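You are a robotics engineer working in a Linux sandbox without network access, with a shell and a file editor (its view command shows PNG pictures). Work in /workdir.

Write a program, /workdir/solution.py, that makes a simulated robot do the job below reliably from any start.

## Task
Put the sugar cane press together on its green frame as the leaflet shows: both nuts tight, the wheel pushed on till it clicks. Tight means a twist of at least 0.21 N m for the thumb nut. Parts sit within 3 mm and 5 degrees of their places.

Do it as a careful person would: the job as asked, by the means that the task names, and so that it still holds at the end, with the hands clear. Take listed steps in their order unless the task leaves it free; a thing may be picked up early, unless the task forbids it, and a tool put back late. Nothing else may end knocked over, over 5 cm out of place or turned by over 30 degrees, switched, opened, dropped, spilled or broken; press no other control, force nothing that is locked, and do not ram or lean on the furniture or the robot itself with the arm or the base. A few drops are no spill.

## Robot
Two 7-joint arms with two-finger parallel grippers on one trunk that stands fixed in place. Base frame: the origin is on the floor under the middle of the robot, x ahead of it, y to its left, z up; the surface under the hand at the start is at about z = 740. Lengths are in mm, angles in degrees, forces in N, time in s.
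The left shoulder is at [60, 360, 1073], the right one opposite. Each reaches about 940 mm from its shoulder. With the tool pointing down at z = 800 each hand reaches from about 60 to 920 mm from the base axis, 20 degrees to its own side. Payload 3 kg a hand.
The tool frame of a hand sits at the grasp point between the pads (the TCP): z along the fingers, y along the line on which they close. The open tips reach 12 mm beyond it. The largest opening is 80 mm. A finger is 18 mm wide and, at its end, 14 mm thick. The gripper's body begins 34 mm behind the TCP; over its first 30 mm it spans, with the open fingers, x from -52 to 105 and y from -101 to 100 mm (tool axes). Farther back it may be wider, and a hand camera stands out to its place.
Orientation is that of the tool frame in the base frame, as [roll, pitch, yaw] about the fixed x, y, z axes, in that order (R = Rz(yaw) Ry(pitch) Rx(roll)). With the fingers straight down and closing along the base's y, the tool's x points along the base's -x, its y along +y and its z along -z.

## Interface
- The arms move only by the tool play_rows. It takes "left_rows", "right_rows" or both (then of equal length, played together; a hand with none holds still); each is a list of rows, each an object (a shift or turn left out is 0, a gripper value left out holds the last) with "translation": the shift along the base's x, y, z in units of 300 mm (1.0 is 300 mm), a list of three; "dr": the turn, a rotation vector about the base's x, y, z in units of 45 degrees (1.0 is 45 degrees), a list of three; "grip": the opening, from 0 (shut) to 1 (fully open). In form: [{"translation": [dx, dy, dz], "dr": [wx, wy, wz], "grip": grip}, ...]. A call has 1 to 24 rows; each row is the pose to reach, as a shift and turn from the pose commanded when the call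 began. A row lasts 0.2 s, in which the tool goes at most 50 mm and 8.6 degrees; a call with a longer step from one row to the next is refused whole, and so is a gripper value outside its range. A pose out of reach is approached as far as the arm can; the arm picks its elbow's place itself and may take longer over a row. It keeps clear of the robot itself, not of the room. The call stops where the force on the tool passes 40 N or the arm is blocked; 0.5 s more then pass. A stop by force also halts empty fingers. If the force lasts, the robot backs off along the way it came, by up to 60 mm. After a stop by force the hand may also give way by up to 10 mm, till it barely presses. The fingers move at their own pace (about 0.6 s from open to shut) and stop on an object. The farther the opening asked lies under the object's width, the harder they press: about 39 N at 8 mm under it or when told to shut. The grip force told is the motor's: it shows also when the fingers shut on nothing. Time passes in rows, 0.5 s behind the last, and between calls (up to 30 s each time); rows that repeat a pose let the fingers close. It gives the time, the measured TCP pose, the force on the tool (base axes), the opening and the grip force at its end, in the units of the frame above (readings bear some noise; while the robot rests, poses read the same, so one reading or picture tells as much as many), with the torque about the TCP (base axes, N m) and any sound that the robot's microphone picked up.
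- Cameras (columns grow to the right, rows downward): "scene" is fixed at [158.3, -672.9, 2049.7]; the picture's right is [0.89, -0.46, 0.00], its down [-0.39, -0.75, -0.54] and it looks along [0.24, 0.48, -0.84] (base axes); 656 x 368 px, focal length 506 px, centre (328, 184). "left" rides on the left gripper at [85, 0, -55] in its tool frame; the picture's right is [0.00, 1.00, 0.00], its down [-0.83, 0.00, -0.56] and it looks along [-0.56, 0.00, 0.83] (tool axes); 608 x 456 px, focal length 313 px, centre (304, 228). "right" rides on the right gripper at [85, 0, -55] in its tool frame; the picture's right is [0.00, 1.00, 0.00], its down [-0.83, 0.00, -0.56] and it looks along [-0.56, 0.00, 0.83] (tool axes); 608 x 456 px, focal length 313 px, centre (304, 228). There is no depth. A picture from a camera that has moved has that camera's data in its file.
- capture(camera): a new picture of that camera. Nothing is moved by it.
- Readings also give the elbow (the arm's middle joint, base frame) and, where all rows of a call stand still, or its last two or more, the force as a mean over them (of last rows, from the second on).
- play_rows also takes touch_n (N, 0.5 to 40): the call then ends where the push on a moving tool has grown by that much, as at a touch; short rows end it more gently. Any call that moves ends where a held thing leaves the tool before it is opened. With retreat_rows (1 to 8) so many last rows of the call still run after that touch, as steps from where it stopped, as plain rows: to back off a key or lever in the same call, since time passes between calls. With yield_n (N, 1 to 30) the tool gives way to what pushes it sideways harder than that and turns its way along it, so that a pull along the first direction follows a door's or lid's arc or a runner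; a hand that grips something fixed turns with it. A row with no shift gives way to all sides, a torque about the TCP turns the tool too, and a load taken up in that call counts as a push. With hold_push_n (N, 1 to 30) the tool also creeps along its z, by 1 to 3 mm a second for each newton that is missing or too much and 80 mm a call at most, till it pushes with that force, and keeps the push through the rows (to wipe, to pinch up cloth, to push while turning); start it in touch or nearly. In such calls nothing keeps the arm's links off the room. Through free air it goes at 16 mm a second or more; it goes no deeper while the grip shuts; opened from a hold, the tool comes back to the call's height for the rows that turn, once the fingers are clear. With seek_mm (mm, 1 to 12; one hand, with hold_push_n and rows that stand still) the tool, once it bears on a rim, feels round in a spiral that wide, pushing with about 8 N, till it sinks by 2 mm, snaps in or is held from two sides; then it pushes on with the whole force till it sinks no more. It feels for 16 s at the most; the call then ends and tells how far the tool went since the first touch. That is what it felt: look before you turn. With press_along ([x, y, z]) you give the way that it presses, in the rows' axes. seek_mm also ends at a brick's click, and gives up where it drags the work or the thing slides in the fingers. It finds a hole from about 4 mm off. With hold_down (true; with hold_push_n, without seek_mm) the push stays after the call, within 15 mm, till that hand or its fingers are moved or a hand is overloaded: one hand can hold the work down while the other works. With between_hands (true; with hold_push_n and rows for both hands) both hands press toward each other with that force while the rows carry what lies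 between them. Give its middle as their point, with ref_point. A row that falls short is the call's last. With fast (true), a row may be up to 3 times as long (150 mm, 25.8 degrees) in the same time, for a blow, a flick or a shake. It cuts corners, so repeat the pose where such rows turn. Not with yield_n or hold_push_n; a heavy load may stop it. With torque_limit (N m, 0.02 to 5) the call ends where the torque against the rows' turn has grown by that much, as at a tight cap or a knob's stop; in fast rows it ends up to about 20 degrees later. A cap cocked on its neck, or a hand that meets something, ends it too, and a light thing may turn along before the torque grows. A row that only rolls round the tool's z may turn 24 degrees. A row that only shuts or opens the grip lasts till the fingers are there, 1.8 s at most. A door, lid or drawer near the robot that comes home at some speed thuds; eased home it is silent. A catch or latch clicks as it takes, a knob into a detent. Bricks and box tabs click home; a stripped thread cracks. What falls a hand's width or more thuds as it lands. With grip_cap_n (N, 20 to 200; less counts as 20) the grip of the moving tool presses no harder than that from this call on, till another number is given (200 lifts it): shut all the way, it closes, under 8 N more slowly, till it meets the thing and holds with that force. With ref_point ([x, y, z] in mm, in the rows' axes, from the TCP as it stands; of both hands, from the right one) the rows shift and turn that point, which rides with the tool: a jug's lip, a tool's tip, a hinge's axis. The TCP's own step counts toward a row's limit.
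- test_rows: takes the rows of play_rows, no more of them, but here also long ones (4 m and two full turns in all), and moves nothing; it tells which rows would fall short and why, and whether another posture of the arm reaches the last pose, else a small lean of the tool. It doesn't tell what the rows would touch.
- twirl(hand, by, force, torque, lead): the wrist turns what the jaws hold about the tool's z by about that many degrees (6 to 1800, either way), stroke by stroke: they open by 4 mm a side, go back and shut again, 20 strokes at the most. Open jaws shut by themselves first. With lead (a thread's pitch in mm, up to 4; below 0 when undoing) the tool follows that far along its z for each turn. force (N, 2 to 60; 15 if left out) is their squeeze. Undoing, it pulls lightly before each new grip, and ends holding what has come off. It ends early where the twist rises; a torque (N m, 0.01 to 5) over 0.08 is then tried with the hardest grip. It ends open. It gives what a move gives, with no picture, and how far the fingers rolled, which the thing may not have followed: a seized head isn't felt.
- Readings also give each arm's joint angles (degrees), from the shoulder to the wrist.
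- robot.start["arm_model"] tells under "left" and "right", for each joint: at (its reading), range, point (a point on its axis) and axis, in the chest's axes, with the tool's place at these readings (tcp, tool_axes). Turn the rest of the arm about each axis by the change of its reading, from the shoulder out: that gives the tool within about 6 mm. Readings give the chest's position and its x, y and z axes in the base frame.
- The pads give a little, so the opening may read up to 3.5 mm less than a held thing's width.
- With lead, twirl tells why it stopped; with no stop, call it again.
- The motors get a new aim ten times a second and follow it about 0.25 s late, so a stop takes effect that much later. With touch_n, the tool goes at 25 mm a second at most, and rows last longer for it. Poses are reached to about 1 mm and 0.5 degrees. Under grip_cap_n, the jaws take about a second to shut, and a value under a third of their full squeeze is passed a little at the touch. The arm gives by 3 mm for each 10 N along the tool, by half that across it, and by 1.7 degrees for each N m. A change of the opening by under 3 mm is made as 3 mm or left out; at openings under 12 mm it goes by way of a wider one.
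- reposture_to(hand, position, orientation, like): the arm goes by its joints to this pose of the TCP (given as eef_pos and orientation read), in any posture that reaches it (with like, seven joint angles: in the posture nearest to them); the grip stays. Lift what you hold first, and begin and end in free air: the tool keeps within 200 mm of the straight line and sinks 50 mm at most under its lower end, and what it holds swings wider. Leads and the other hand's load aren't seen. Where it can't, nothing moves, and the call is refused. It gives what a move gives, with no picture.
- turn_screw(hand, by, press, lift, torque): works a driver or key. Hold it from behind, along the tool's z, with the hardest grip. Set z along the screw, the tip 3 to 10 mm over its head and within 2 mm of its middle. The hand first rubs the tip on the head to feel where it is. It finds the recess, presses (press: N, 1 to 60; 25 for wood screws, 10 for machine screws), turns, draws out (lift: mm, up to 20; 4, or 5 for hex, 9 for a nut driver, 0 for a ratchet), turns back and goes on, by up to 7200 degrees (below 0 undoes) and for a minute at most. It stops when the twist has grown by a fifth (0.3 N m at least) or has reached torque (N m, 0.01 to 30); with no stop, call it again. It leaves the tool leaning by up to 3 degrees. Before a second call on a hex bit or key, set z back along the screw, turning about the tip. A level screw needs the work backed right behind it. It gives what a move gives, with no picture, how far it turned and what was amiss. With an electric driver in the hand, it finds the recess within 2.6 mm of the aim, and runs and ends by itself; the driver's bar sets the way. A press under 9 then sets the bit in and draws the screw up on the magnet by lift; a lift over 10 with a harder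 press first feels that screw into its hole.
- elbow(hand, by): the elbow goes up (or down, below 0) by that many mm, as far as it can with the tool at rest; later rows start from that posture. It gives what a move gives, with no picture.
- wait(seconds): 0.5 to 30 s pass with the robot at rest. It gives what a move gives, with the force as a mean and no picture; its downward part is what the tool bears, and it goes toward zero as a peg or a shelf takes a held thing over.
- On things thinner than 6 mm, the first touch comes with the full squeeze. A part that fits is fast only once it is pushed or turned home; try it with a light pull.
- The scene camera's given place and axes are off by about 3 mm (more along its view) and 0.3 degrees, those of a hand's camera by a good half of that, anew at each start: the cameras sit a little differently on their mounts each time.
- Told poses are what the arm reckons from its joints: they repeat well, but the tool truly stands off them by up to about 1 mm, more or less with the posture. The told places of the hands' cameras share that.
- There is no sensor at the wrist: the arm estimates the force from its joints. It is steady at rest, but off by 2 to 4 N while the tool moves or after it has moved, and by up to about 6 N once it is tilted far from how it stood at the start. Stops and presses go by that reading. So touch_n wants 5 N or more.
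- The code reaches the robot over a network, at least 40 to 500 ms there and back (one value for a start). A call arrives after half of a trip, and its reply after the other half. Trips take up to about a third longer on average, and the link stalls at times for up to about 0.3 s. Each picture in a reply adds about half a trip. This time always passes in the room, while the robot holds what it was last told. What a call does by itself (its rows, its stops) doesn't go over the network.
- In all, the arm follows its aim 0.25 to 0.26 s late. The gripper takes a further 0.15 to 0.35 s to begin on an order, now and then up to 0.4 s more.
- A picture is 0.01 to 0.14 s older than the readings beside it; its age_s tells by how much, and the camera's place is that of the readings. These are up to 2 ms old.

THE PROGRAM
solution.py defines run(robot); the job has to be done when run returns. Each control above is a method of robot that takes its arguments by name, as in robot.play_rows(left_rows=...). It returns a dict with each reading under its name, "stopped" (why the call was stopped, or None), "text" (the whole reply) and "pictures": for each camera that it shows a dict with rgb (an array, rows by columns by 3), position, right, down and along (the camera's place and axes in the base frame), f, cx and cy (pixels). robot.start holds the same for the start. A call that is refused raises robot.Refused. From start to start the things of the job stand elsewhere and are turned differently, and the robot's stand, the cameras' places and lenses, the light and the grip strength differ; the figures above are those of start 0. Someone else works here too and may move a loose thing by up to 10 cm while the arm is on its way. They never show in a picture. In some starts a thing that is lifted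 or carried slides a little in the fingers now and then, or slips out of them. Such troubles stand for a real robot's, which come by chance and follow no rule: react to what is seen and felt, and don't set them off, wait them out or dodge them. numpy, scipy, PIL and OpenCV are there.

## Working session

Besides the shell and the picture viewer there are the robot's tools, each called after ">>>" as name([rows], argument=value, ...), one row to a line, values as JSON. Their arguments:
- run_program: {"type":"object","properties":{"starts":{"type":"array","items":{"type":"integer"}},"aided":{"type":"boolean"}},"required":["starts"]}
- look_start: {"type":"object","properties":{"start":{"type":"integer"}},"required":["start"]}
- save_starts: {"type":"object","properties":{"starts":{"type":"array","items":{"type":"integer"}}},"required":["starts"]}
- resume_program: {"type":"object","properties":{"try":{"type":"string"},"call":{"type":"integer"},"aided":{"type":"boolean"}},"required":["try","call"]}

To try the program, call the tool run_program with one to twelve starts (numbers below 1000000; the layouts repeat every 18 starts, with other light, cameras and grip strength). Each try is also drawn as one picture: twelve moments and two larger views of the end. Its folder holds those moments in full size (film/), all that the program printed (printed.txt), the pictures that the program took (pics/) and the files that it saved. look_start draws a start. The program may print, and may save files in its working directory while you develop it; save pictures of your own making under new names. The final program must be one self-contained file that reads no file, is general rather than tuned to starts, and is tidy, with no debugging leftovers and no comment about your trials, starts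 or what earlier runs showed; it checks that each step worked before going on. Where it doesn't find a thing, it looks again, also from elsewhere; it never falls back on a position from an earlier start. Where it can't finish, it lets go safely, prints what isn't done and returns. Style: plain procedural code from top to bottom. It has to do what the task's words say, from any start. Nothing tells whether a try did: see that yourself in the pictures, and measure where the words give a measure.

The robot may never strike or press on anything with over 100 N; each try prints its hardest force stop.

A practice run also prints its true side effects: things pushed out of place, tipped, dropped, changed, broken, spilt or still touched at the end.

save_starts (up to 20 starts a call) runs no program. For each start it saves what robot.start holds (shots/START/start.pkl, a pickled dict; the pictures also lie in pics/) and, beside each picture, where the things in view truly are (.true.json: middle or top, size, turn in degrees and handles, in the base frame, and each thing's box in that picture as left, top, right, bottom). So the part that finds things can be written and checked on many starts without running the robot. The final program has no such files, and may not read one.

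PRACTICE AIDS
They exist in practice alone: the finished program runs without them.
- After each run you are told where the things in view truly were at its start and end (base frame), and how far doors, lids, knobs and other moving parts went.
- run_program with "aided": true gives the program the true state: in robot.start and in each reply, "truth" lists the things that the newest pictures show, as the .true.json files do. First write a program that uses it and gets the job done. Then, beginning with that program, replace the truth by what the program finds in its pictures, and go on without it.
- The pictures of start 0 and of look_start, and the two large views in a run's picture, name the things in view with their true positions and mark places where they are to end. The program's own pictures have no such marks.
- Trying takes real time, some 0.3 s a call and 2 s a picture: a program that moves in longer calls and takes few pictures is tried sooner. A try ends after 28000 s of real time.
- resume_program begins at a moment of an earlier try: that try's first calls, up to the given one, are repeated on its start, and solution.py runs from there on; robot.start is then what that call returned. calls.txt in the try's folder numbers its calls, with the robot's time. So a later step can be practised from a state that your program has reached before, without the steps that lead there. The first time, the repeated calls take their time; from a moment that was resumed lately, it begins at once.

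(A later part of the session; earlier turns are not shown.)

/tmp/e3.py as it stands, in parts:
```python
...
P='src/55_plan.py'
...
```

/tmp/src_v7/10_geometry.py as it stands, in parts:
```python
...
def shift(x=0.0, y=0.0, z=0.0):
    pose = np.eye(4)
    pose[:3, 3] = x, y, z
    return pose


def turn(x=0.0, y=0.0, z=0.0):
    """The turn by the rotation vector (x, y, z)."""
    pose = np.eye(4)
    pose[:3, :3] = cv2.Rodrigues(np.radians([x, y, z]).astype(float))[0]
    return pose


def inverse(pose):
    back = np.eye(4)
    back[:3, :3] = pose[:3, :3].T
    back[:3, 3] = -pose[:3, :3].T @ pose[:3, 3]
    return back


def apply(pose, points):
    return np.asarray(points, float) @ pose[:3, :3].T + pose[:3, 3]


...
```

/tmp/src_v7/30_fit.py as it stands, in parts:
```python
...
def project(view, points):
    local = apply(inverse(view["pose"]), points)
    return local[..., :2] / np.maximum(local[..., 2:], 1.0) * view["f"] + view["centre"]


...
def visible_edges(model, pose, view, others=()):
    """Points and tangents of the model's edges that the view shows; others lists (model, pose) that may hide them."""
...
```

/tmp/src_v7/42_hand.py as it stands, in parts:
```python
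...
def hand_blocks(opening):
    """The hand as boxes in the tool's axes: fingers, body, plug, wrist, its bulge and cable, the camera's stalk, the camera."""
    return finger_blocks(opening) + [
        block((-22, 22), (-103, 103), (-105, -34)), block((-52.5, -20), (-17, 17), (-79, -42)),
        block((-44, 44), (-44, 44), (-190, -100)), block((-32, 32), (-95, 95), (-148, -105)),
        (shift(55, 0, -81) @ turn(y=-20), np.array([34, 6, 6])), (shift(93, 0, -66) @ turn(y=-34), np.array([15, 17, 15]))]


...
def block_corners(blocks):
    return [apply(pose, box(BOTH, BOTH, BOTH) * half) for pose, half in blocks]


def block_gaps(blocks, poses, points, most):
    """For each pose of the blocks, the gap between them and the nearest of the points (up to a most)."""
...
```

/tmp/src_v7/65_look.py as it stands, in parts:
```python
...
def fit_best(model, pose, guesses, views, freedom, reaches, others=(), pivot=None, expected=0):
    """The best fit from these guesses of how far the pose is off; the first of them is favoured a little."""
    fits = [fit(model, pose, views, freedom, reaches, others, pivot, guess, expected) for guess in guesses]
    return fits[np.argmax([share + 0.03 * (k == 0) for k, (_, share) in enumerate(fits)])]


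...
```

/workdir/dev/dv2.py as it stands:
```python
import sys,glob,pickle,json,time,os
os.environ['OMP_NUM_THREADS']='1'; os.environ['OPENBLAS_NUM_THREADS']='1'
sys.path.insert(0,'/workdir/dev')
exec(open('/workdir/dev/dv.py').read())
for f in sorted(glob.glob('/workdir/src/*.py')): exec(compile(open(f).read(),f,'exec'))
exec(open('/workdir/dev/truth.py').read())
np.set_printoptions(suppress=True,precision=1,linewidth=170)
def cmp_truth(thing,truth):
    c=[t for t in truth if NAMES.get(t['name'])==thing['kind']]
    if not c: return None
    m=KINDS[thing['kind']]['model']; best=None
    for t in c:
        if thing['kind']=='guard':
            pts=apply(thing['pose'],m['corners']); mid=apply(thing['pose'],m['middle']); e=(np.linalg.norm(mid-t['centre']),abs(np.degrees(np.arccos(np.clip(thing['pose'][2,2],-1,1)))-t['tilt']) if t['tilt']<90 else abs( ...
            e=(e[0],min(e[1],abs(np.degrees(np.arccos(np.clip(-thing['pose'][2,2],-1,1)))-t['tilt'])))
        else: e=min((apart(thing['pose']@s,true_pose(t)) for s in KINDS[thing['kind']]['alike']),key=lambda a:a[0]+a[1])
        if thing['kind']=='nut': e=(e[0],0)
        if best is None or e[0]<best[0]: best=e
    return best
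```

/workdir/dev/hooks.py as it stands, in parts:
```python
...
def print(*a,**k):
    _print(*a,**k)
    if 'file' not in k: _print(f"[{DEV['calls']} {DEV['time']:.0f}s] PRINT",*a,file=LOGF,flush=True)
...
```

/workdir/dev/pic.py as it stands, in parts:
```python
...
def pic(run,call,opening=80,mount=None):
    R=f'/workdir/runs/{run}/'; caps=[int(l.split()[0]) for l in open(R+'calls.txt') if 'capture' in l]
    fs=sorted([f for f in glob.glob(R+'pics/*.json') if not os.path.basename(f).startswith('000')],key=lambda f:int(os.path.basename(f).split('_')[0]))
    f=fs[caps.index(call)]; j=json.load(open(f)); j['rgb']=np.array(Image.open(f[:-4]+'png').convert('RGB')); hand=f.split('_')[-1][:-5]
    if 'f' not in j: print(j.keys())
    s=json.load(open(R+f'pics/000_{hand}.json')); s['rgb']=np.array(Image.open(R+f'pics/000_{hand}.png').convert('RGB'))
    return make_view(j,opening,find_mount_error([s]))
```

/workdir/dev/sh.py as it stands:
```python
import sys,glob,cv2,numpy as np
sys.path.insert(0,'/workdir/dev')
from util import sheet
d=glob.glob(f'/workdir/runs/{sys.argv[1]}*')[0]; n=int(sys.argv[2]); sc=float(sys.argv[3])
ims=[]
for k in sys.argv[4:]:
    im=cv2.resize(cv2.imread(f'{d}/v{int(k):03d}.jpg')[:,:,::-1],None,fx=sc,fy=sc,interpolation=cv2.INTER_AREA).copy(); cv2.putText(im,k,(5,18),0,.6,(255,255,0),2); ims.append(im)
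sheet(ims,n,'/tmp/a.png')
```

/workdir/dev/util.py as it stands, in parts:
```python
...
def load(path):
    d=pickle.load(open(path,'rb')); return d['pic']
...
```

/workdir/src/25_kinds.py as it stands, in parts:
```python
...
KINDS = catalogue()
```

View /tmp/a.png

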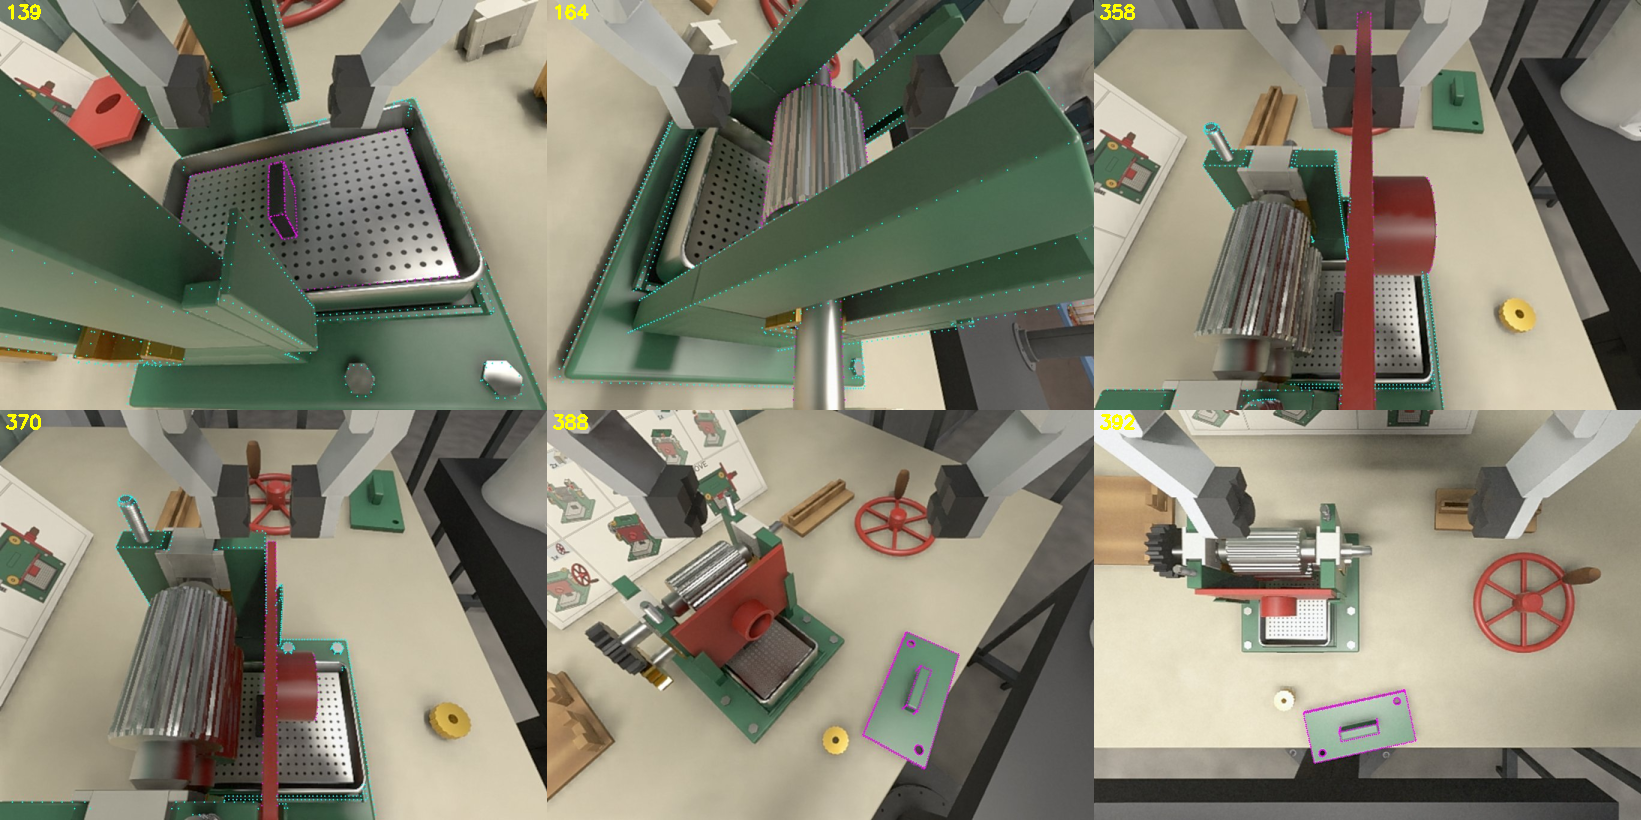

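```bash
cd /workdir && awk -F'[][ ]' '$2>=341 && $2<=406' runs/028_start113/log.txt | grep -v "frame\|play_rows" | cut -c1-120; awk -F'[][ ]' '$2>=205 && $2<=245' runs/028_start115/log.txt | sed -e 's/; the commanded pose.*\] F/ F/; s/stopped in.*asked//' | cut -c1-120; ls runs/028_start113/v3[4-9]*.jpg runs/028_start113/v40*.jpg runs/028_start115/v2[0-4]*.jpg | sed 's/.*v//; s/.jpg//' | tr '\n' ' '
```

```text
[341 732s]   again rest [ 0.8  0.6  0.7  0.1 -0.3 -0. ] 0.54 
[341 732s]   again nut [ 0.8  2.7 -1.1  0.   0.  -0. ] 0.67 
[341 732s]   again nut [ 3.9  1.5  0.4 -0.1  0.  -0. ] 0.81 
[341 732s]   again nylon bearing [ 1.6  3.  -2.7 -0.4 -0.   0.6] 0.74 
[341 732s] RUMMAGE nylon bearing [-147.5  223.     2. ] up [-0.  0.  1.] 0.55 true[ -39.3 -180.5   35.6] tilt0 42s
[341 732s] PLAN nylon bearing r#3 c2.3 o14 b110 t1 > r#3 c5.3 o5 b110 t0 cpu334
[345 768s]   again nylon bearing [-1.3 -2.2 -3.2 -2.4  0.9 -0.2] 0.72 
[345 768s]   again nylon bearing [ 0.2  0.1 -0.8 -0.2  0.1 -0.2] 0.72 
[347 773s]   again nylon bearing [-2.  -1.8  1.9 -1.8  1.9  0.1] 0.55 
[347 773s]   again nylon bearing [ 0.9  0.8 -1.   0.4 -0.5 -0. ] 0.59 
[351 779s]   hold nylon bearing [-0.5  0.  -0.4  0.  -1.2 -0. ] 0.68 true[ 0.1 -0.1  2.9] tilt180
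[358 788s]   hold nylon bearing [ 0.5  0.  -1.2 -0.   1.3  0. ] 0.67 true[0.1 0.9 1.6] tilt175
[361 793s]   hold nylon bearing [ 0. -0.  0. -0.  0. -0.] 0.64 true[ 0.4 -0.   2.2] tilt174
[363 799s] short 12.9 [ 0.3 -0.1 12.9]
[364 800s] short 3.2 [-0.   0.5  3.2]
[364 800s] fast True
[367 803s]   seat nylon bearing [ 4.2  0.6  3.7  0.1  1.  -0.2] 0.53 true[-5.  -0.   8.9] tilt180
[370 807s]   seat nylon bearing [ 4.5  0.6  4.1 -0.   0.1 -0.1] 0.58 true[-5.1 -0.   8.5] tilt180
[372 809s]   seat nylon bearing [ 0.8  0.5  8.6 -0.6  0.9  0.4] 0.54 true[-1.6 -0.1  4. ] tilt180
[372 809s] PRINT Setback: the nylon bearing is not in its place.
[382 824s]   again rest [ 0.9 -0.8 -2.5  0.2 -0.3  0.1] 0.44 true[-1.6 -1.1  2. ] tilt0
[382 824s]   again nut [-1.2 -1.8  0.1  0.  -0.   0.2] 0.55 true[0.1 1.3 0.4] tilt0
[382 824s]   again nut [ 0.2  1.   1.5  0.  -0.  -0.3] 0.48 true[-2.4 -2.8 -1.7] tilt0
[382 824s]   again nylon bearing [-3.  -1.9 -0.4 -0.2 -0.1 -0.2] 0.57 true[1.  1.1 1.3] tilt0
[382 824s] RUMMAGE nylon bearing [ -1.3  63.1 146.1] up [ 0. -0.  1.] 0.57 true[0.7 0.3 0.8] tilt180 68s
[382 824s] PLAN nylon bearing r#24 c3.8 o5 b110 t0 > r#24 c5.0 o5 b110 t0 cpu418
[386 860s]   again nylon bearing [-0.2  0.4 -0.5  0.3  1.1  0.5] 0.69 true[ 0.6 -0.   1.3] tilt180
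[386 860s]   again nylon bearing [-0.   0.  -0.1  0.1  0.2  0.1] 0.69 true[ 0.6 -0.1  1.4] tilt180
[388 865s]   again nylon bearing [ 0.5  0.4 -0.7  0.8  1.3 -0.8] 0.56 true[-0.2 -0.2  2.1] tilt180
[388 865s]   again nylon bearing [-1.5 -0.1  1.1  0.1  0.7  0.2] 0.6 true[ 1.1 -0.1  1. ] tilt180
[392 872s]   hold nylon bearing [-0.4 -0.1 -0.9  0.3  1.5 -0.2] 0.65 true[1.2 0.9 0.9] tilt179
[392 872s] way out [ 1.1  0.5 20.2]
[395 876s]   hold nylon bearing [-0. -0.  0. -0.  0.  0.] 0.62 true[1.6 0.9 1.2] tilt176
[397 879s]   hold nylon bearing [-0. -0.  0. -0. -0.  0.] 0.61 true[1.8 0.  0.5] tilt175
[400 884s]   hold nylon bearing [ 0. -0.  0.  0.  0.  0.] 0.59 true[1.3 0.7 0.9] tilt174
[402 890s] short 14.1 [-0.2  0.4 14.1]
[403 891s] short 2.7 [-0.2 -0.3  2.7]
[403 891s] fast True
[406 894s]   seat nylon bearing [ 2.   0.4  2.1 -0.2  0.1 -0.4] 0.52 true[-2.6  0.1 10.6] tilt180
[406 894s] PLAN nylon bearing r#18 c2.9 o14 b110 t15 > r#18 c5.3 o14 b110 t15 cpu432
[205 399s]   again guard [ 0.6  1.6 -2.5  1.3 -0.6  0.8] 0.66 true[ 1.2 -0.8  1.7] tilt90
[205 399s]   again wheel [ 1.1 -0.1 -2.2 -0.1  0.1 -0. ] 0.68 true[-1.6  0.5  0.8] tilt0
[205 399s]   again top plate [ 0.2 -0.3 -1.9 -0.1  0.3  0.1] 0.69 true[-1.   0.3  0.5] tilt0
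[205 399s]   again stand [ 1.6  1.1 -2.2 -0.1 -0.1 -0.1] 0.65 
[205 399s]   again rest [-1.  -1.3 -0.6 -0.1  0.1  0.3] 0.52 
[205 399s]   again nut [ 0.2 -0.3 -2.4  0.   0.1 -0.1] 0.69 true[-0.5 -0.4  0.8] tilt0
[205 399s]   again nut [ 0.4  1.3 -1.8  0.   0.   0. ] 0.59 true[0.8 0.4 0.1] tilt0
[205 399s]   again nylon bearing [ 0.5  1.8 -3.4  0.1 -0.1  0.7] 0.72 true[ 1.5 -0.1  2.8] tilt0
[205 399s]   again nylon bearing [ 1.2  0.9 -2.  -0.1 -0.3  0. ] 0.67 true[-0.8 -0.6  2.3] tilt0
[205 399s] RUMMAGE bronze bearing [-146.6  -34.     9.8] up [0. 1. 0.] 0.53 true[ 1.3  0.3 -1.4] tilt90 30s
[205 399s] PLAN bronze bearing r#130 c8.1 o14 b110 t44 ASIDE r#130 c9.4 o14 b110 t45 cpu181
[210 436s]   again bronze bearing [ 1.7 -0.2 -3.3  0.1 -2.3 -0.9] 0.58 true[-0.8  0.3  2.2] tilt90
[210 436s]   again bronze bearing [ 0.1 -0.2 -0.5 -0.1 -0.2  0. ] 0.59 true[-0.8  0.5  2.7] tilt90
[212 441s]   again bronze bearing [ 0.3  1.   0.5  1.1 -0.5  0.7] 0.73 true[-0.8 -0.4  1.9] tilt90
[212 441s]   again bronze bearing [-0.1 -0.1  0.3  0.2  0.  -0.2] 0.59 true[-0.8 -0.3  1.5] tilt90
[213 443s]  ! play_rows right {'touch_n': 7.0}  F [0.5, -0.1, 0.6] w 49.6  
[213 443s] touched [  0.   -0.5 -21.1]
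[214 444s] PRINT Setback: the hand touched something on its way.
[214 444s] PLAN bronze bearing l#130 c12.4 o9 b110 t44 ASIDE l#130 c9.5 o14 b110 t45 cpu200
[214 444s] way out [-10.5  26.5  28.7]
[221 475s]   again bronze bearing [-1.4 -1.1  0.  -0.9 -0.7  0.1] 0.71 true[0.6 0.8 1.9] tilt90
[221 475s]   again bronze bearing [ 0.  -0.   0.  -0.1 -0.   0. ] 0.72 true[0.6 0.8 1.9] tilt90
[223 480s]   again bronze bearing [-0.3  0.1 -0.  -0.2  0.3 -0.1] 0.68 true[0.9 0.7 2. ] tilt90
[223 480s]   again bronze bearing [-0.1  0.   0.5  0.2  0.2 -0.3] 0.69 true[0.9 0.6 1.4] tilt90
[224 482s]  ! play_rows left {'touch_n': 7.0}  F [-1.0, 3.1, 0.2] w 44.9  
[224 482s] touched [  0.6  -0.3 -21.1]
[225 483s] PRINT Setback: the hand touched something on its way.
[225 483s] PLAN bronze bearing r#130 c15.2 o14 b110 t45 ASIDE r#130 c13.4 o14 b110 t45 cpu212
[225 483s] way out [-10.3  27.1  27.5]
[232 507s]   again bronze bearing [ 2.3  0.4 -0.6  0.4 -0.5  0.4] 0.54 true[-1.2  0.3  1.9] tilt90
[232 507s]   again bronze bearing [ 0.  -0.1 -0.1  0.  -0.1 -0. ] 0.54 true[-1.2  0.4  2. ] tilt90
[234 512s]   again bronze bearing [-0.5  1.  -0.4  2.3  2.  -0.1] 0.78 true[-0.7 -0.6  1.2] tilt90
[234 512s]   again bronze bearing [ 0.2 -0.3  0.7 -1.1 -0.9  0. ] 0.57 true[-0.9 -0.4  1.1] tilt90
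[235 514s]  ! play_rows right {'touch_n': 7.0}  F [-0.5, -0.2, 0.8] w 49.6  
[235 514s] touched [ 0.7  0.6 -2.1]
[236 515s] PRINT Setback: the hand touched something on its way.
[236 515s] PLAN bronze bearing l#130 c13.1 o9 b110 t43 ASIDE l#130 c13.5 o14 b110 t45 cpu233
[236 515s] way out [-11.   26.6  28.9]
[243 548s]   again bronze bearing [-2.2 -1.4  0.2 -1.9 -0.1 -0.3] 0.74 true[1.2 1.  1.6] tilt90
[243 548s]   again bronze bearing [ 0.2 -0.3 -0.5 -0.5 -0.2  0.1] 0.75 true[1.  1.3 2.3] tilt90
[245 553s]   again bronze bearing [-0.4  1.5 -1.5  2.8  0.6 -0. ] 0.71 true[ 1.4 -0.2  2.6] tilt90
[245 553s]   again bronze bearing [ 0.1 -0.6  3.  -1.4 -0.9  0.2] 0.67 true[1.3 0.4 0.3] tilt90
341 345 347 351 358 361 367 370 372 374 377 379 382 386 388 392 395 397 400 406 201 205 210 212 221 223 232 234 243 245 249 
```

```bash
cd /workdir && python dev/sh.py 028_start115 2 .7 212 223 && cp /tmp/a.png /tmp/b.png && python dev/sh.py 028_start113 2 .7 345 347 && python -c "
import cv2,numpy as np
cv2.imwrite('/tmp/a.png',np.vstack([cv2.imread('/tmp/b.png'),cv2.imread('/tmp/a.png')]))"; sed -n '212,216p;223,226p' runs/028_start115/calls.txt | cut -c1-260
```

```text
212 441.1 s capture
213 443.0 s play_rows
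214 443.8 s play_rows
215 464.7 s play_rows
216 466.6 s reposture_to
223 480.2 s capture
224 482.1 s play_rows
225 482.9 s play_rows
226 496.2 s play_rows
```

View /tmp/a.png

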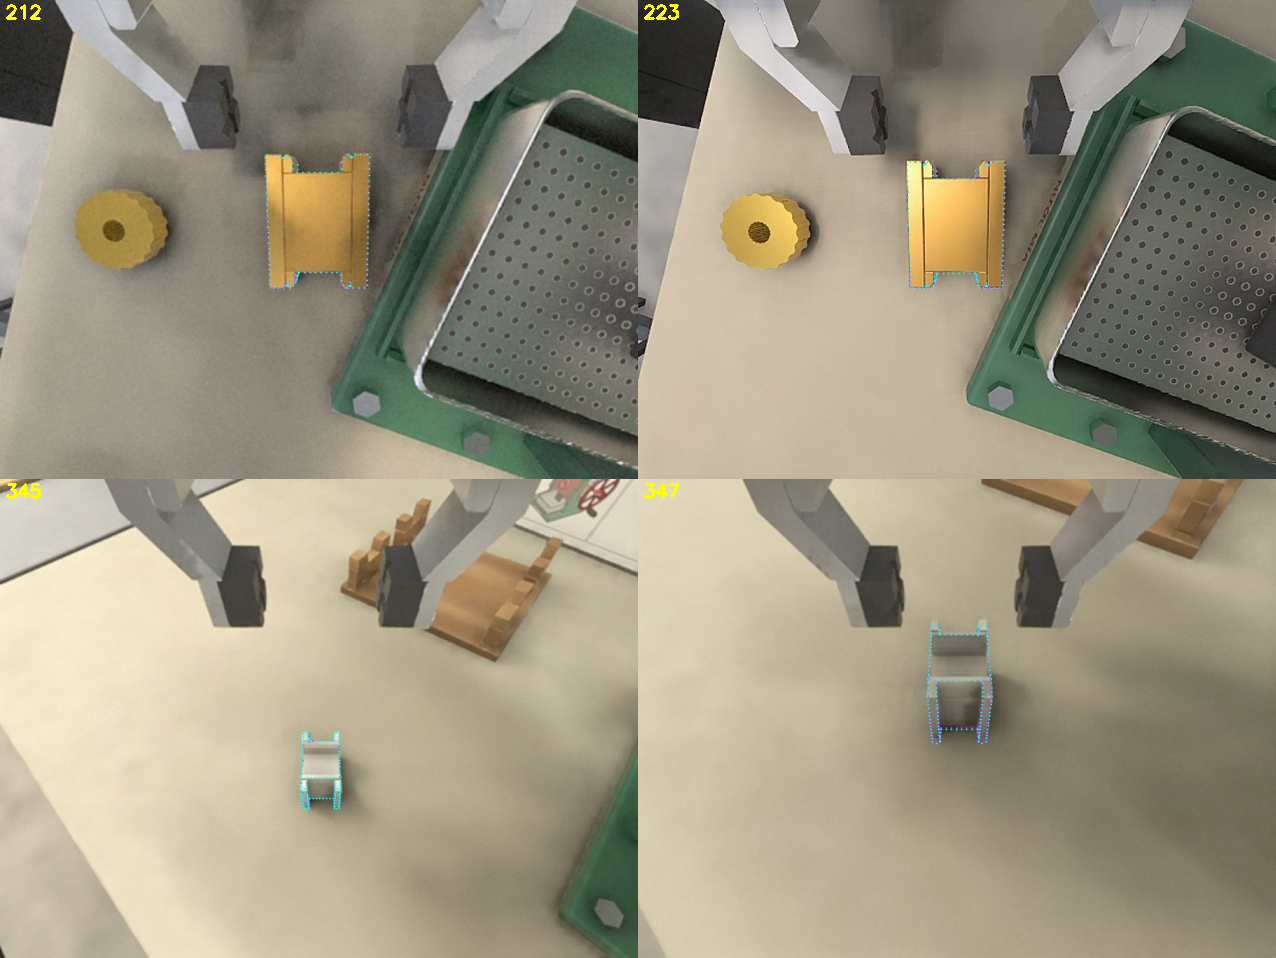

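```bash
cd /workdir && cat src/42_hand.py; sed -n 1,75p src/50_room.py; cat dev/pic.py
```

```text
# ---------------------------------------------------------------- the hand, its camera and the room they need

HANDS = ("left", "right")
DOWN = np.diag([-1.0, 1, -1, 1])
MOUNT = shift(85.2, 0, -54.5) @ turn(-26.81, -26.81, 87.08)


def block(xs, ys, zs):
    """A box as its pose and half sizes."""
    return shift(*np.mean([xs, ys, zs], axis=1)), np.abs(np.diff([xs, ys, zs]).ravel()) / 2


def finger_blocks(opening):
    layers = [((-9.2, 9.2), 0, 14.4, (-4, 12.3)), ((-10, 10), 1, 21, (-12, -4)), ((-10.5, 10.5), 1, 28, (-34, -12))]
    return [block(xs, (s * (opening / 2 + inner), s * (opening / 2 + outer)), zs) for xs, inner, outer, zs in layers for s in BOTH]


@functools.lru_cache(200)
def hand_blocks(opening):
    """The hand as boxes in the tool's axes: fingers, body, plug, wrist, its bulge and cable, the camera's stalk, the camera."""
    return finger_blocks(opening) + [
        block((-22, 22), (-103, 103), (-105, -34)), block((-52.5, -20), (-17, 17), (-79, -42)),
        block((-44, 44), (-44, 44), (-190, -100)), block((-32, 32), (-95, 95), (-148, -105)),
        (shift(55, 0, -81) @ turn(y=-20), np.array([34, 6, 6])), (shift(93, 0, -66) @ turn(y=-34), np.array([15, 17, 15]))]


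def part_blocks(model, pose):
    """Boxes that enclose a part with this pose."""
    bounds = [(points.min(0), points.max(0)) for points in (model["pieces"] if len(model["pieces"]) < 9 else [model["corners"]])]
    return [(pose @ shift(*(low + high) / 2), (high - low) / 2) for low, high in bounds]


def block_corners(blocks):
    return [apply(pose, box(BOTH, BOTH, BOTH) * half) for pose, half in blocks]


def block_gaps(blocks, poses, points, most):
    """For each pose of the blocks, the gap between them and the nearest of the points (up to a most)."""
    backs, halves = np.array([inverse(pose) for pose, _ in blocks]), np.array([half for _, half in blocks])
    corners, gaps = np.vstack(block_corners(blocks)), []
    low, high = corners.min(0) - most, corners.max(0) + most
    for pose in poses:
        x, y, z = near = inverse(pose)[:3, :3] @ points.T + inverse(pose)[:3, 3:]
        near = near[:, (z < high[2]) & (z > low[2]) & (x > low[0]) & (x < high[0]) & (y > low[1]) & (y < high[1])]
        beyond = np.abs(backs[:, :3, :3] @ near + backs[:, :3, 3:]) - halves[..., None]
        gaps.append(beyond.max(1).min(initial=most))
    return np.array(gaps)


def arm_balls(arm, postures):
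    """Balls that enclose the arm down to the wrist, for each posture: their centres and radii."""
    points, axes, tools = arm_chain(arm, postures)
    shoulder, bend, elbow, wrist = (points[:, j] for j in (1, 2, 3, 5))
    back, side = arm["side"] * axes[:, 4], -arm["side"] * axes[:, 5]
    balls = [((shoulder + bend) / 2, 72), (bend, 80), (elbow + 45 * axes[:, 3], 70), (elbow - 45 * axes[:, 3], 70)]
    balls += [(wrist + along * back + across * side, radius)
              for along, across, radius in ((280, 0, 68), (205, 15, 62), (140, 55, 55), (75, 78, 52), (0, 75, 56), (0, 30, 56), (0, -8, 57))]
    balls += [(tools[:, :3, 3] - behind * tools[:, :3, 2], 54) for behind in (195, 245)]
    return np.stack([centre for centre, _ in balls], axis=1), np.array([radius for _, radius in balls])


def pads_shape():
    """The edges of the finger pads that the hand's own camera sees when the fingers are wide open."""
    lines = [((7.94, 41, 10.59), (7.94, 49, 10.82)), ((7.94, 50.11, 9.75), (7.94, 50.2, -3.25)), ((5.94, 49.15, -4.45), (-8.06, 49.15, -4.45)),
             ((-10.06, 42, -4.18), (-10.06, 48.5, -4.39)), ((-10.06, 40.8, -3.25), (-10.06, 40.8, 1.75))]
    rows = [np.r_[point, unit(ends[1] - ends[0]), 1, 0, 0, 0, 0, -1]
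            for s in BOTH for ends in np.array(lines) * (1, s, 1) for point in np.linspace(*ends, 12)]
    return dict(edges=np.array(rows), middle=np.zeros(3), radius=0.0)


def make_view(picture, opening, mount_error):
    """A hand camera's picture, made ready for fitting. The tool's pose comes with it."""
    told = shift(*picture["position"])
    told[:3, :3] = Rotation.from_matrix(np.c_[picture["right"], picture["down"], picture["along"]]).as_matrix()
    tool = told @ inverse(MOUNT)
    view = dict(tool=tool, pose=tool @ mount_error @ MOUNT, f=picture["f"], centre=np.array([picture["cx"], picture["cy"]]) - 0.5,
                rgb=picture["rgb"], tone=cv2.GaussianBlur((255 * (picture["rgb"] / 255) ** 0.7).astype(np.float32), (0, 0), 0.6))
    view["blind"] = silhouette(view, block_corners(finger_blocks(opening)), tool, 2)
    return view


def find_mount_error(pictures):
    """How far the camera sits off its place on the hand, told from where it sees the open fingers."""
    views = [make_view(picture, 80, np.eye(4)) for picture in pictures]
    views = [dict(view, pose=MOUNT, blind=0 * view["blind"]) for view in views]
    tries = [fit(pads_shape(), shift(*off), views, np.array([5, 5, 5, 0, 0, 0]), (6, 4, 2, 1.5))
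             for off in box((-2.5, 0, 2.5), (-2, 0, 2), (-2, 0, 2))]
    pads, share = max(tries, key=lambda entry: entry[1])
    return inverse(pads) if share > 0.5 else np.eye(4)


# ---------------------------------------------------------------- keeping clear of things

CARRY_GAP = 18


@functools.lru_cache(200)
def hand_skin(opening):
    return np.vstack([hull_skin(corners, 7) for corners in block_corners(hand_blocks(opening))])


def room_of(cell, things, arms=()):
    """What has to be kept clear of: points on these things, on these arms and on both arms' pedestals."""
    ball = hull_skin(box(BOTH, BOTH, BOTH), 0.4)
    points = [apply(pose, model["skin"]) for model, pose in models_of(things)]
    points += [lathe([(95, -h) for h in range(130, 340, 30)], at=arm["points"][1]) for arm in cell["arms"].values()]
    for arm in arms:
        centres, radii = arm_balls(arm, arm["posture"][None])
        points += [centre + radius * unit(ball) for centre, radius in zip(centres[0], radii)]
        points.append(apply(arm["now"], hand_skin(arm["opening"])))
    points = np.vstack(points)
    return dict(points=points, tree=cKDTree(points), table=cell["table"])


def wall_gaps(room, points):
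    """How far points are from the table's top, the wall behind it and the railing at its right end."""
    table = room["table"]
    return np.min([points[..., 2] - table["z"], table["high"][0] - points[..., 0], points[..., 1] - table["low"][1]], axis=0)


def hand_gaps(room, blocks, tools, most):
    corners = np.vstack(block_corners(blocks))
    to_walls = [wall_gaps(room, apply(tool, corners)).min() for tool in tools]
    return np.minimum(to_walls, block_gaps(blocks, tools, room["points"], most))


def arm_gaps(room, arm, postures):
    centres, radii = arm_balls(arm, postures)
    return (np.minimum(room["tree"].query(centres, distance_upper_bound=150)[0], wall_gaps(room, centres)) - radii).min(1)


def other_arm(cell, arm):
    return cell["arms"][HANDS[arm["hand"] == HANDS[0]]]


def at_home(arm):
    return dict(arm, posture=arm["home"], now=arm_chain(arm, arm["home"][None])[2][0], opening=80)


def postures_for(room, arm, tools):
    """For each tool pose, the easiest posture that keeps the arm clear, and its cost (infinite where there is none)."""
    seeds = [(0, 0, 0, 110, bend, 70, roll) for bend in (0, 70, -70) for roll in (-130, -45, 40)]
    seeds = np.array(seeds if (tools[:, 2, 2] > -0.8).any() else seeds[:3], float)
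    postures, reached = solve_arm(arm, np.repeat(tools, len(seeds), 0), np.tile(seeds, (len(tools), 1)))
    costs = posture_costs(room, arm, postures, reached).reshape(len(tools), -1)
    return postures.reshape(len(tools), -1, 7)[np.arange(len(tools)), costs.argmin(1)], costs.min(1)


def posture_costs(room, arm, postures, reached):
    gaps = arm_gaps(room, arm, postures)
    return np.where(reached & (gaps > 3), strain(arm, postures)[0] + 15 / gaps.clip(3, 60), np.inf)


def room_for(cell, arm):
    """What this arm has to keep clear of, and the blocks of its hand and load."""
    room = room_of(cell, [thing for thing in cell["things"] if thing is not arm["load"]], [other_arm(cell, arm)])
    return room, hand_blocks(arm["opening"]) + (part_blocks(KINDS[arm["load"]["kind"]]["model"], arm["hold"]) if arm["load"] else [])


def way_out(cell, arm, posture):
    """The nearest posture with room about the hand that a straight move leads to from this one: this one, if it has room or none does."""
    (room, blocks), tool, wanted = room_for(cell, arm), arm_chain(arm, posture[None])[2][0], 8 if arm["load"] else 20
    gap = hand_gaps(room, blocks, [tool], wanted)[0]
    ways = np.vstack([-tool[:3, 2], unit(box((0, 1, -1), (0, 1, -1), (2, 0.5)))])
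# pic(run,call) -> view of that capture call from pics/
exec(open('/workdir/dev/dv2.py').read())
from PIL import Image
def pic(run,call,opening=80,mount=None):
    R=f'/workdir/runs/{run}/'; caps=[int(l.split()[0]) for l in open(R+'calls.txt') if 'capture' in l]
    fs=sorted([f for f in glob.glob(R+'pics/*.json') if not os.path.basename(f).startswith('000')],key=lambda f:int(os.path.basename(f).split('_')[0]))
    f=fs[caps.index(call)]; j=json.load(open(f)); j['rgb']=np.array(Image.open(f[:-4]+'png').convert('RGB')); hand=f.split('_')[-1][:-5]
    if 'f' not in j: print(j.keys())
    s=json.load(open(R+f'pics/000_{hand}.json')); s['rgb']=np.array(Image.open(R+f'pics/000_{hand}.png').convert('RGB'))
    return make_view(j,opening,find_mount_error([s]))
```

```bash
cd /workdir && cat > /tmp/t13.py <<'EOF'
exec(open('/workdir/dev/pic.py').read())
np.set_printoptions(precision=1,suppress=True,linewidth=200)
d=pickle.load(open('runs/028_start115/r205.pkl','rb'))
for call,op,stop in ((212,49.6,11),(223,44.9,11),(234,49.6,30),(245,44.9,32)):
    v=pic('028_start115',call,op); T=v['tool']@shift(z=stop); print(call,'z',T[:3,2].round(2),'y',T[:3,1].round(2),T[:3,3])
    for t in d['known']:
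        pts=apply(t['pose'],KINDS[t['kind']]['model']['skin'])
        g=np.array([block_gaps([b],[T],pts,25)[0] for b in hand_blocks(op)])
        if g.min()<15: print('   ',t['kind'],g)
    print('    table',np.array([c[:,2].min() for c in [apply(T,c) for c in block_corners(hand_blocks(op))]])-d['table']['z'])
# flipped nylon
m=KINDS['nylon bearing']['model']; flip=shift(z=14.5)@turn(x=180)@shift(z=-14.5)
for n in (351,358,392):
    h=pickle.load(open(f'runs/028_start113/h{n}.pkl','rb')); v=pic('028_start113',n,h['opening'])
    print(n,[round(fit_best(m,h['pose']@f,[np.eye(4),shift(z=2),shift(z=-2),turn(y=4),turn(y=-4)],[v],np.array([2,.3,2,1,5,1]),(6,4,3,2,1.5),(),v['tool'])[1],2) for f in (np.eye(4),flip)])
h=pickle.load(open(f'runs/028_start113/h351.pkl','rb')); P=shift(z=-35)@h['pose']
for n in (345,347):
    v=pic('028_start113',n,35)
    print(n,[round(fit_best(m,P@f,[np.eye(4),shift(z=2),shift(z=-2)],[v],np.array([5,5,1.5,.5,.5,5]),(8,5,3,2,1.5))[1],2) for f in (np.eye(4),flip)])
EOF
python /tmp/t13.py
```

```text
212 z [ 0.2 -0.7 -0.7] y [-0.9 -0.4  0. ] [399.    5.3 770.4]
    frame [25.   5.6 25.  10.2 25.   8.5 14.7 25.  25.  25.  25.  25. ]
    strainer [25.  14.4 25.  15.4 25.  11.9 25.  25.  25.  25.  25.  25. ]
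    pan [25.   9.7 25.   7.5 25.   5.5 19.3 25.  25.  25.  25.  25. ]
    nylon bearing [25.  25.  25.  25.  25.  25.  25.   0.7 25.  25.  25.  25. ]
    table [ 14.   13.   25.   23.8  30.3  29.   35.5  21.   67.5  78.7 105.  123.4]
223 z [ 0.3 -0.7 -0.7] y [-0.9 -0.4 -0. ] [396.4   4.9 771.7]
    frame [25.   9.8 25.  12.2 25.  10.8 17.1 25.  25.  25.  25.  25. ]
    pan [25.  12.1 25.  11.5 25.   8.6 21.8 25.  25.  25.  25.  25. ]
    nylon bearing [25.  25.  25.  25.  25.  25.  25.   0.8 25.  25.  25.  25. ]
    table [ 14.8  15.   25.7  25.9  30.9  31.2  38.1  22.4  69.3  81.1 106.3 124.9]
234 z [ 0.3 -0.7 -0.7] y [-0.9 -0.4 -0. ] [403.2  -7.  759.1]
    frame [25.   0.4 25.   3.2 25.   3.8  9.8 25.  25.  25.  25.  25. ]
    strainer [25.  13.7 25.  10.3 25.   8.9 16.  25.  25.  25.  25.  25. ]
    pan [25.   6.5 25.   4.8 25.   1.5  3.6 25.  25.  25.  25.  25. ]
    nylon bearing [25.  25.  25.  25.  25.  25.  25.   1.6 22.6 25.  25.  25. ]
    table [  1.8   2.6  12.7  13.6  17.9  18.9  24.7   9.9  56.6  68.   93.8 112.1]
245 z [ 0.3 -0.7 -0.7] y [-0.9 -0.4  0. ] [402.4  -9.  756.4]
    frame [25.   1.4 25.   2.9 25.   4.4  7.5 25.  25.  25.  25.  25. ]
    strainer [25.  17.3 25.  11.9 25.   9.4 11.8 25.  25.  25.  25.  25. ]
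    pan [25.   7.9 25.   6.9 25.   3.8 -0.5 25.  25.  25.  25.  25. ]
    nylon bearing [25.  25.  25.  25.  25.  25.  25.   0.3 20.  25.  25.  25. ]
    table [ -0.1  -0.8  10.7   9.9  16.   15.1  21.7   6.5  52.8  64.3  90.6 109.5]
351 [np.float64(0.68), np.float64(0.7)]
358 [np.float64(0.73), np.float64(0.59)]
392 [np.float64(0.69), np.float64(0.51)]
345 [np.float64(0.69), np.float64(0.61)]
347 [np.float64(0.5), np.float64(0.47)]
```

```bash
cd /workdir && cat > /tmp/t14.py <<'EOF'
exec(open('/workdir/dev/pic.py').read())
np.set_printoptions(precision=2,suppress=True,linewidth=200)
def ov(view,items,sc=4):
    im=cv2.resize((255*(view['rgb']/255.)**.9).astype(np.uint8),None,fx=sc,fy=sc,interpolation=cv2.INTER_CUBIC)
    for (m,T),col in zip(items,[(255,0,255)]):
        for u,v in (project(view,apply(T,visible_edges(m,T,view)[0]))+.5)*sc-.5: cv2.circle(im,(int(round(u)),int(round(v))),2,col,-1)
    return im[::-1,::-1].copy()
m=KINDS['nylon bearing']['model']; flip=shift(z=14.5)@turn(x=180)@shift(z=-14.5)
ims=[]
h=pickle.load(open(f'runs/028_start113/h351.pkl','rb')); v=pic('028_start113',351,h['opening'])
p,s=fit_best(m,h['pose']@flip,[np.eye(4),shift(z=2),shift(z=-2),turn(y=4),turn(y=-4)],[v],np.array([2,.3,2,1,5,1]),(6,4,3,2,1.5),(),v['tool'])
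print((inverse(v['tool'])@p)[:3])
c=lambda im: im[200:950,980:1450]
ims+=[c(ov(v,[])),c(ov(v,[(m,p)]))]
fs=[f for f in sorted(glob.glob('runs/028_start113/h4*.pkl')) if pickle.load(open(f,'rb'))['kind']=='nylon bearing']; n=int(fs[1][-7:-4]); h=pickle.load(open(fs[1],'rb')); v=pic('028_start113',n,h['opening'])
ims+=[c(ov(v,[])),c(ov(v,[(m,h['pose'])]))]
Image.fromarray(np.hstack(ims)).save('/tmp/a.png')
EOF
python /tmp/t14.py
```

```text
[[-1.    0.   -0.09  1.61]
 [-0.   -1.   -0.    0.  ]
 [-0.09 -0.    1.   -4.01]]
```

View /tmp/a.png

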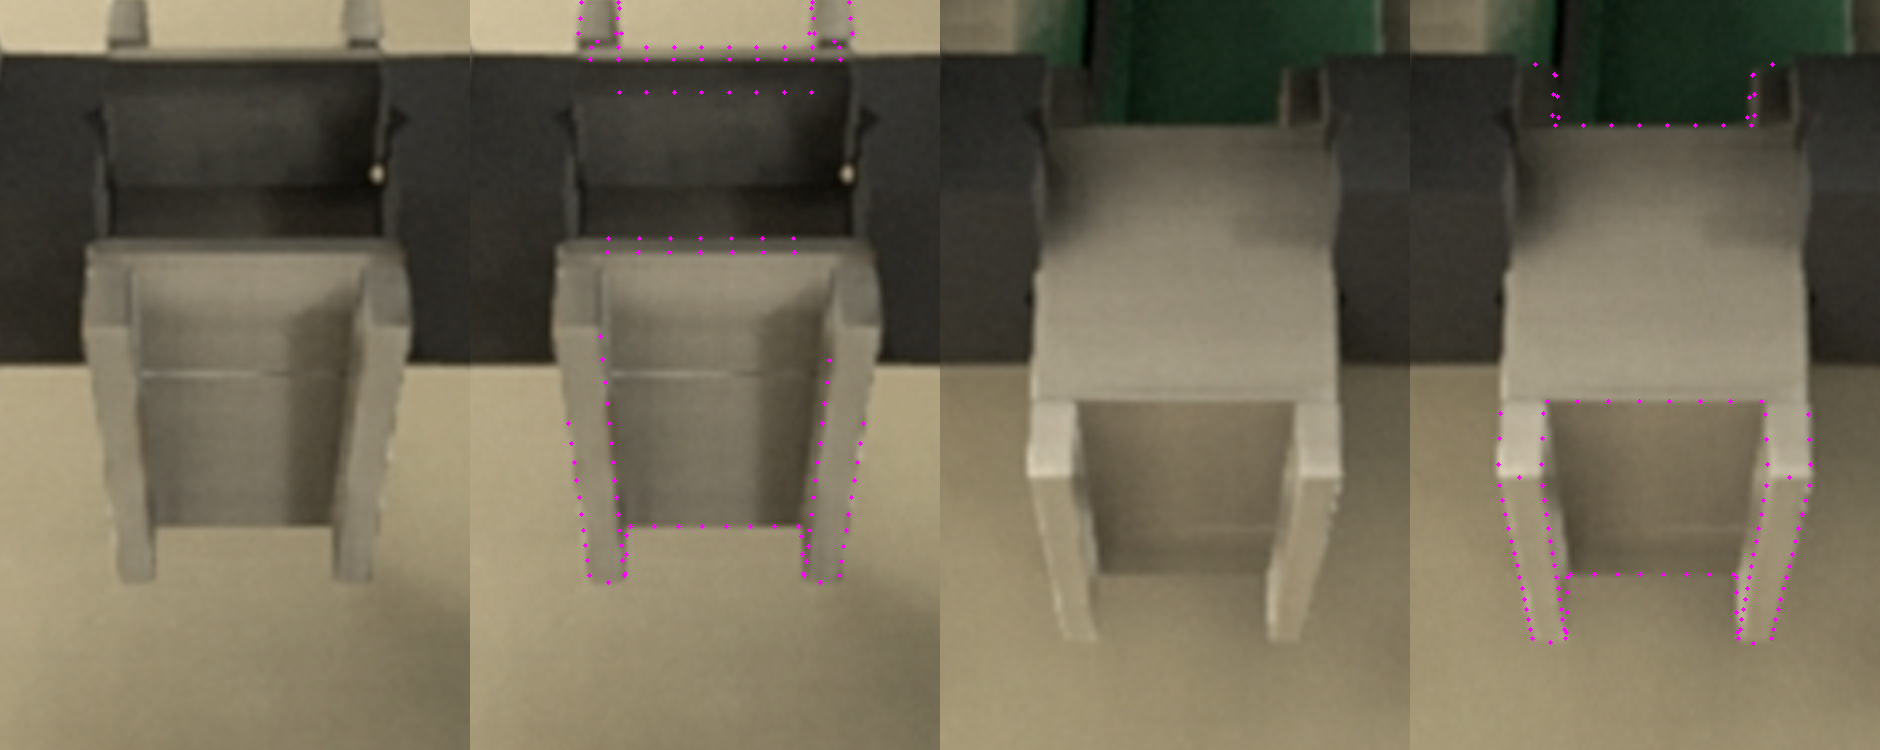

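```bash
cd /workdir && grep -H "RUMMAGE \(nut\|nylon\)" runs/0[12]*/log.txt | sed 's/runs.//; s/.log.txt//' | cut -c1-140; sed -n '/^def rummage/,$p' src/35_search.py
```

```text
019_start40:[37 93s] RUMMAGE nut [215.  240.7   0.9] up [-0. -0.  1.] 0.72 true[ 0.8  0.9 -1.3] tilt0 3s
019_start40:[376 863s] RUMMAGE nut [-142.3   63.1   -0.6] up [ 0. -0.  1.] 0.73 true[ 0.3  0.5 -0.6] tilt0 2s
024_start56:[394 716s] RUMMAGE nut [-153.3  113.8   13.2] up [-0.  1. -0.] 0.6 true[-0.9 -1.1  1.7] tilt90 13s
024_start56:[417 787s] RUMMAGE nut NONE 14s
024_start56:[427 814s] RUMMAGE nut [-233.1  287.4    0.9] up [0.1 0.4 0.9] 0.39 true[ 1.4 -0.9  6.4] tilt90 13s
024_start56:[443 874s] RUMMAGE nut [-227.   289.4   14.4] up [-0.  1.  0.] 0.66 true[-0.2 -1.2 -0. ] tilt90 6s
024_start71:[293 587s] RUMMAGE nylon bearing [-14.6 371.1   9.4] up [-0.  1. -0.] 0.58 true[-0.4 -0.8  2.4] tilt90 56s
024_start71:[301 629s] RUMMAGE nylon bearing [-15.  370.3  11.4] up [-0.  1. -0.] 0.6 true[-0.1  0.1  0.7] tilt90 41s
024_start71:[358 804s] RUMMAGE nylon bearing [198.3 390.1  10.7] up [ 0.  1. -0.] 0.56 true[-1.5  0.8  0.9] tilt90 40s
024_start71:[411 966s] RUMMAGE nylon bearing [205.9 309.5  10.8] up [-0.  1. -0.] 0.57 true[-0.7  0.7  1. ] tilt90 36s
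027_start91:[32 76s] RUMMAGE nut [190.9 182.5  -0.8] up [ 0. -0.  1.] 0.68  7s
027_start96:[229 453s] RUMMAGE nylon bearing [ 93.6 179.4  10.8] up [-0.   1.  -0.1] 0.56  67s
028_start104:[415 898s] RUMMAGE nut [ 155.6 -181.2   -0.5] up [ 0.1 -0.1  1. ] 0.65 true[-0.1  1.1 -1.2] tilt0 6s
028_start112:[290 560s] RUMMAGE nylon bearing [-180.1   62.4   -0.5] up [-0. -0.  1.] 0.88 true[ 1.4 -0.3  0.7] tilt0 19s
028_start112:[307 613s] RUMMAGE nylon bearing [-151.9   -2.9   -0.7] up [-0. -0.  1.] 0.72 true[ 1.2 -0.8  0.9] tilt0 21s
028_start112:[330 674s] RUMMAGE nylon bearing [-139.3   79.8   -0.7] up [-0. -0.  1.] 0.83 true[ 0.6 -0.7  0.9] tilt0 32s
028_start112:[382 792s] RUMMAGE nylon bearing [-113.2 -162.5   10.7] up [ 0.  1. -0.] 0.59 true[-0.5 -1.   0.3] tilt90 43s
028_start112:[599 1216s] RUMMAGE nut [-186.3  124.    -0.9] up [-0. -0.  1.] 0.89 true[ 1.3 -0.7  0.6] tilt0 5s
028_start113:[341 732s] RUMMAGE nylon bearing [-147.5  223.     2. ] up [-0.  0.  1.] 0.55 true[ -39.3 -180.5   35.6] tilt0 42s
028_start113:[382 824s] RUMMAGE nylon bearing [ -1.3  63.1 146.1] up [ 0. -0.  1.] 0.57 true[0.7 0.3 0.8] tilt180 68s
028_start113:[430 939s] RUMMAGE nylon bearing [-129.5 -129.4   -0.8] up [ 0. -0.  1.] 0.71 true[-0.1  1.9  2.8] tilt0 18s
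028_start115:[353 753s] RUMMAGE nylon bearing [116.8 -13.3  10.3] up [-0.  1. -0.] 0.61 true[ 2.1  0.5 -0.4] tilt90 35s
028_start115:[438 932s] RUMMAGE nylon bearing [-148.3  -36.8   -0.7] up [0.1 0.  1. ] 0.76 true[ 0.4 -1.  -1.1] tilt0 24s
028_start115:[571 1170s] RUMMAGE nut [-83.4 172.7  -0.9] up [-0.  0.  1.] 0.84 true[ 1.9 -0.3 -0.8] tilt0 6s
028_start115:[617 1246s] RUMMAGE nut [ -87.6 -165.6   -1.2] up [-0.  0.  1.] 0.78 true[ 0.4 -0.1 -0.9] tilt0 6s
def rummage(name, views, known, table, lost_at, least_merit):
    """Looks for a fallen part, which may lie in any way and on other things. Gives it, if it finds it."""
    what, flat, heaped = KINDS[name], with_relief(table, []), with_relief(table, known)
    same_colour = [thing for thing in known if KINDS[thing["kind"]]["colour"] == what["colour"]]
    spots = [(spot, surface) for covers, surface in ((known, flat), (same_colour, heaped))
             for spot in likely_spots(what, [unexplained(view, covers, table) for view in views], surface, 3)]
    steps = np.arange(-4, 5) * scan_offsets(what["model"])[-1] * 2
    tiles = np.array([tile + lost_at for tile in box(steps, steps, (0,)) if np.linalg.norm(tile) < 150])
    tiles[:, 2] = ground(with_relief(table, same_colour), tiles[None])[0]
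    spots += [(tile, heaped) for tile in tiles if tile[2] > table["z"] + 3 or np.allclose(tile[:2], lost_at[:2])]
    views, best = [unexplained(without_known_edges(view, known), [], table) for view in views], dict(merit=0.2)
    for rests, count in ((what["falls"], len(spots)), (any_lies(what), 3)):
        merits = []
        for spot, surface in spots[:count]:
            offers = [credited(offer, views, known, heaped) for offer in offers_at(name, spot, views, known, surface, rests, 10)]
            merits.append(max([offer["merit"] for offer in offers], default=0))
            best = max([best, *offers], key=lambda offer: offer["merit"])
            LOGOFFER(spot, offers)  #dbg
        if best["merit"] > 0.6:
            break
        spots = [spots[k] for k in np.argsort(merits)[::-1]]
    for _ in range(2 * ("pose" in best)):
        best = max([best] + [credited(offer, views, known, heaped) for offer in offers_about(best, views, known)], key=lambda offer: offer["merit"])
    return [best] if best["merit"] > least_merit else []


def credited(thing, views, known, table):
    """An offer for a fallen part, its merit cut to what can be believed: to nothing if the part would float or be inside
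    something, to less if it would be upside down or if little of it would show."""
    (model, pose), = models_of([thing])
    skin = apply(pose, model["skin"])
    sunk, afloat = table["z"] - skin[:, 2].min(), (skin[:, 2] - ground(table, skin[None])[0]).min()
    if sunk > 8 or afloat > 6 or any(overlap(thing, other, 1.5) for other in known):
        return dict(thing, merit=0.0)
    upright = max(rest[2, :3] @ same[:3, :3] @ pose[2, :3] for rest in KINDS[thing["kind"]]["rests"] for same in KINDS[thing["kind"]]["alike"])
    shown = sum(sight(model, pose, view, models_of(known)) for view in shown_by(views, apply(pose, model["middle"]))[:3])
    belief = (0.9 + 0.1 * upright) * (1 - max(sunk - 3, 0) / 25) * ramp(np.float64(shown), 0.4, 1.5)
    return dict(thing, pose=shift(z=max(sunk - 1, 0)) @ pose, merit=thing["merit"] * belief, fallen=True)


def sight(model, pose, view, others):
    """The share that the view shows of those of the model's edges that face it."""
    everywhere = dict(view, f=view["f"] / 20, blind=0 * view["blind"])
    return in_front(view, model, pose) and len(visible_edges(model, pose, view, others)[0]) / (len(visible_edges(model, pose, everywhere)[0]) + 1)


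def overlap(one, other, depth):
    """Whether two things would be in one another, deeper than so many mm."""
    (model, pose), (other_model, other_pose) = sorted(models_of([one, other]), key=lambda entry: entry[0]["radius"])
    if depth < 0 and {one["kind"], other["kind"]} <= {"pan", "strainer"}:
        return np.linalg.norm(pose[:2, 3] - other_pose[:2, 3]) < 60
    points = apply(inverse(other_pose) @ pose, thinned(model["skin"], 300))
    return np.mean(depth_in(other_model["solids"], points) > depth) > 0.15
```

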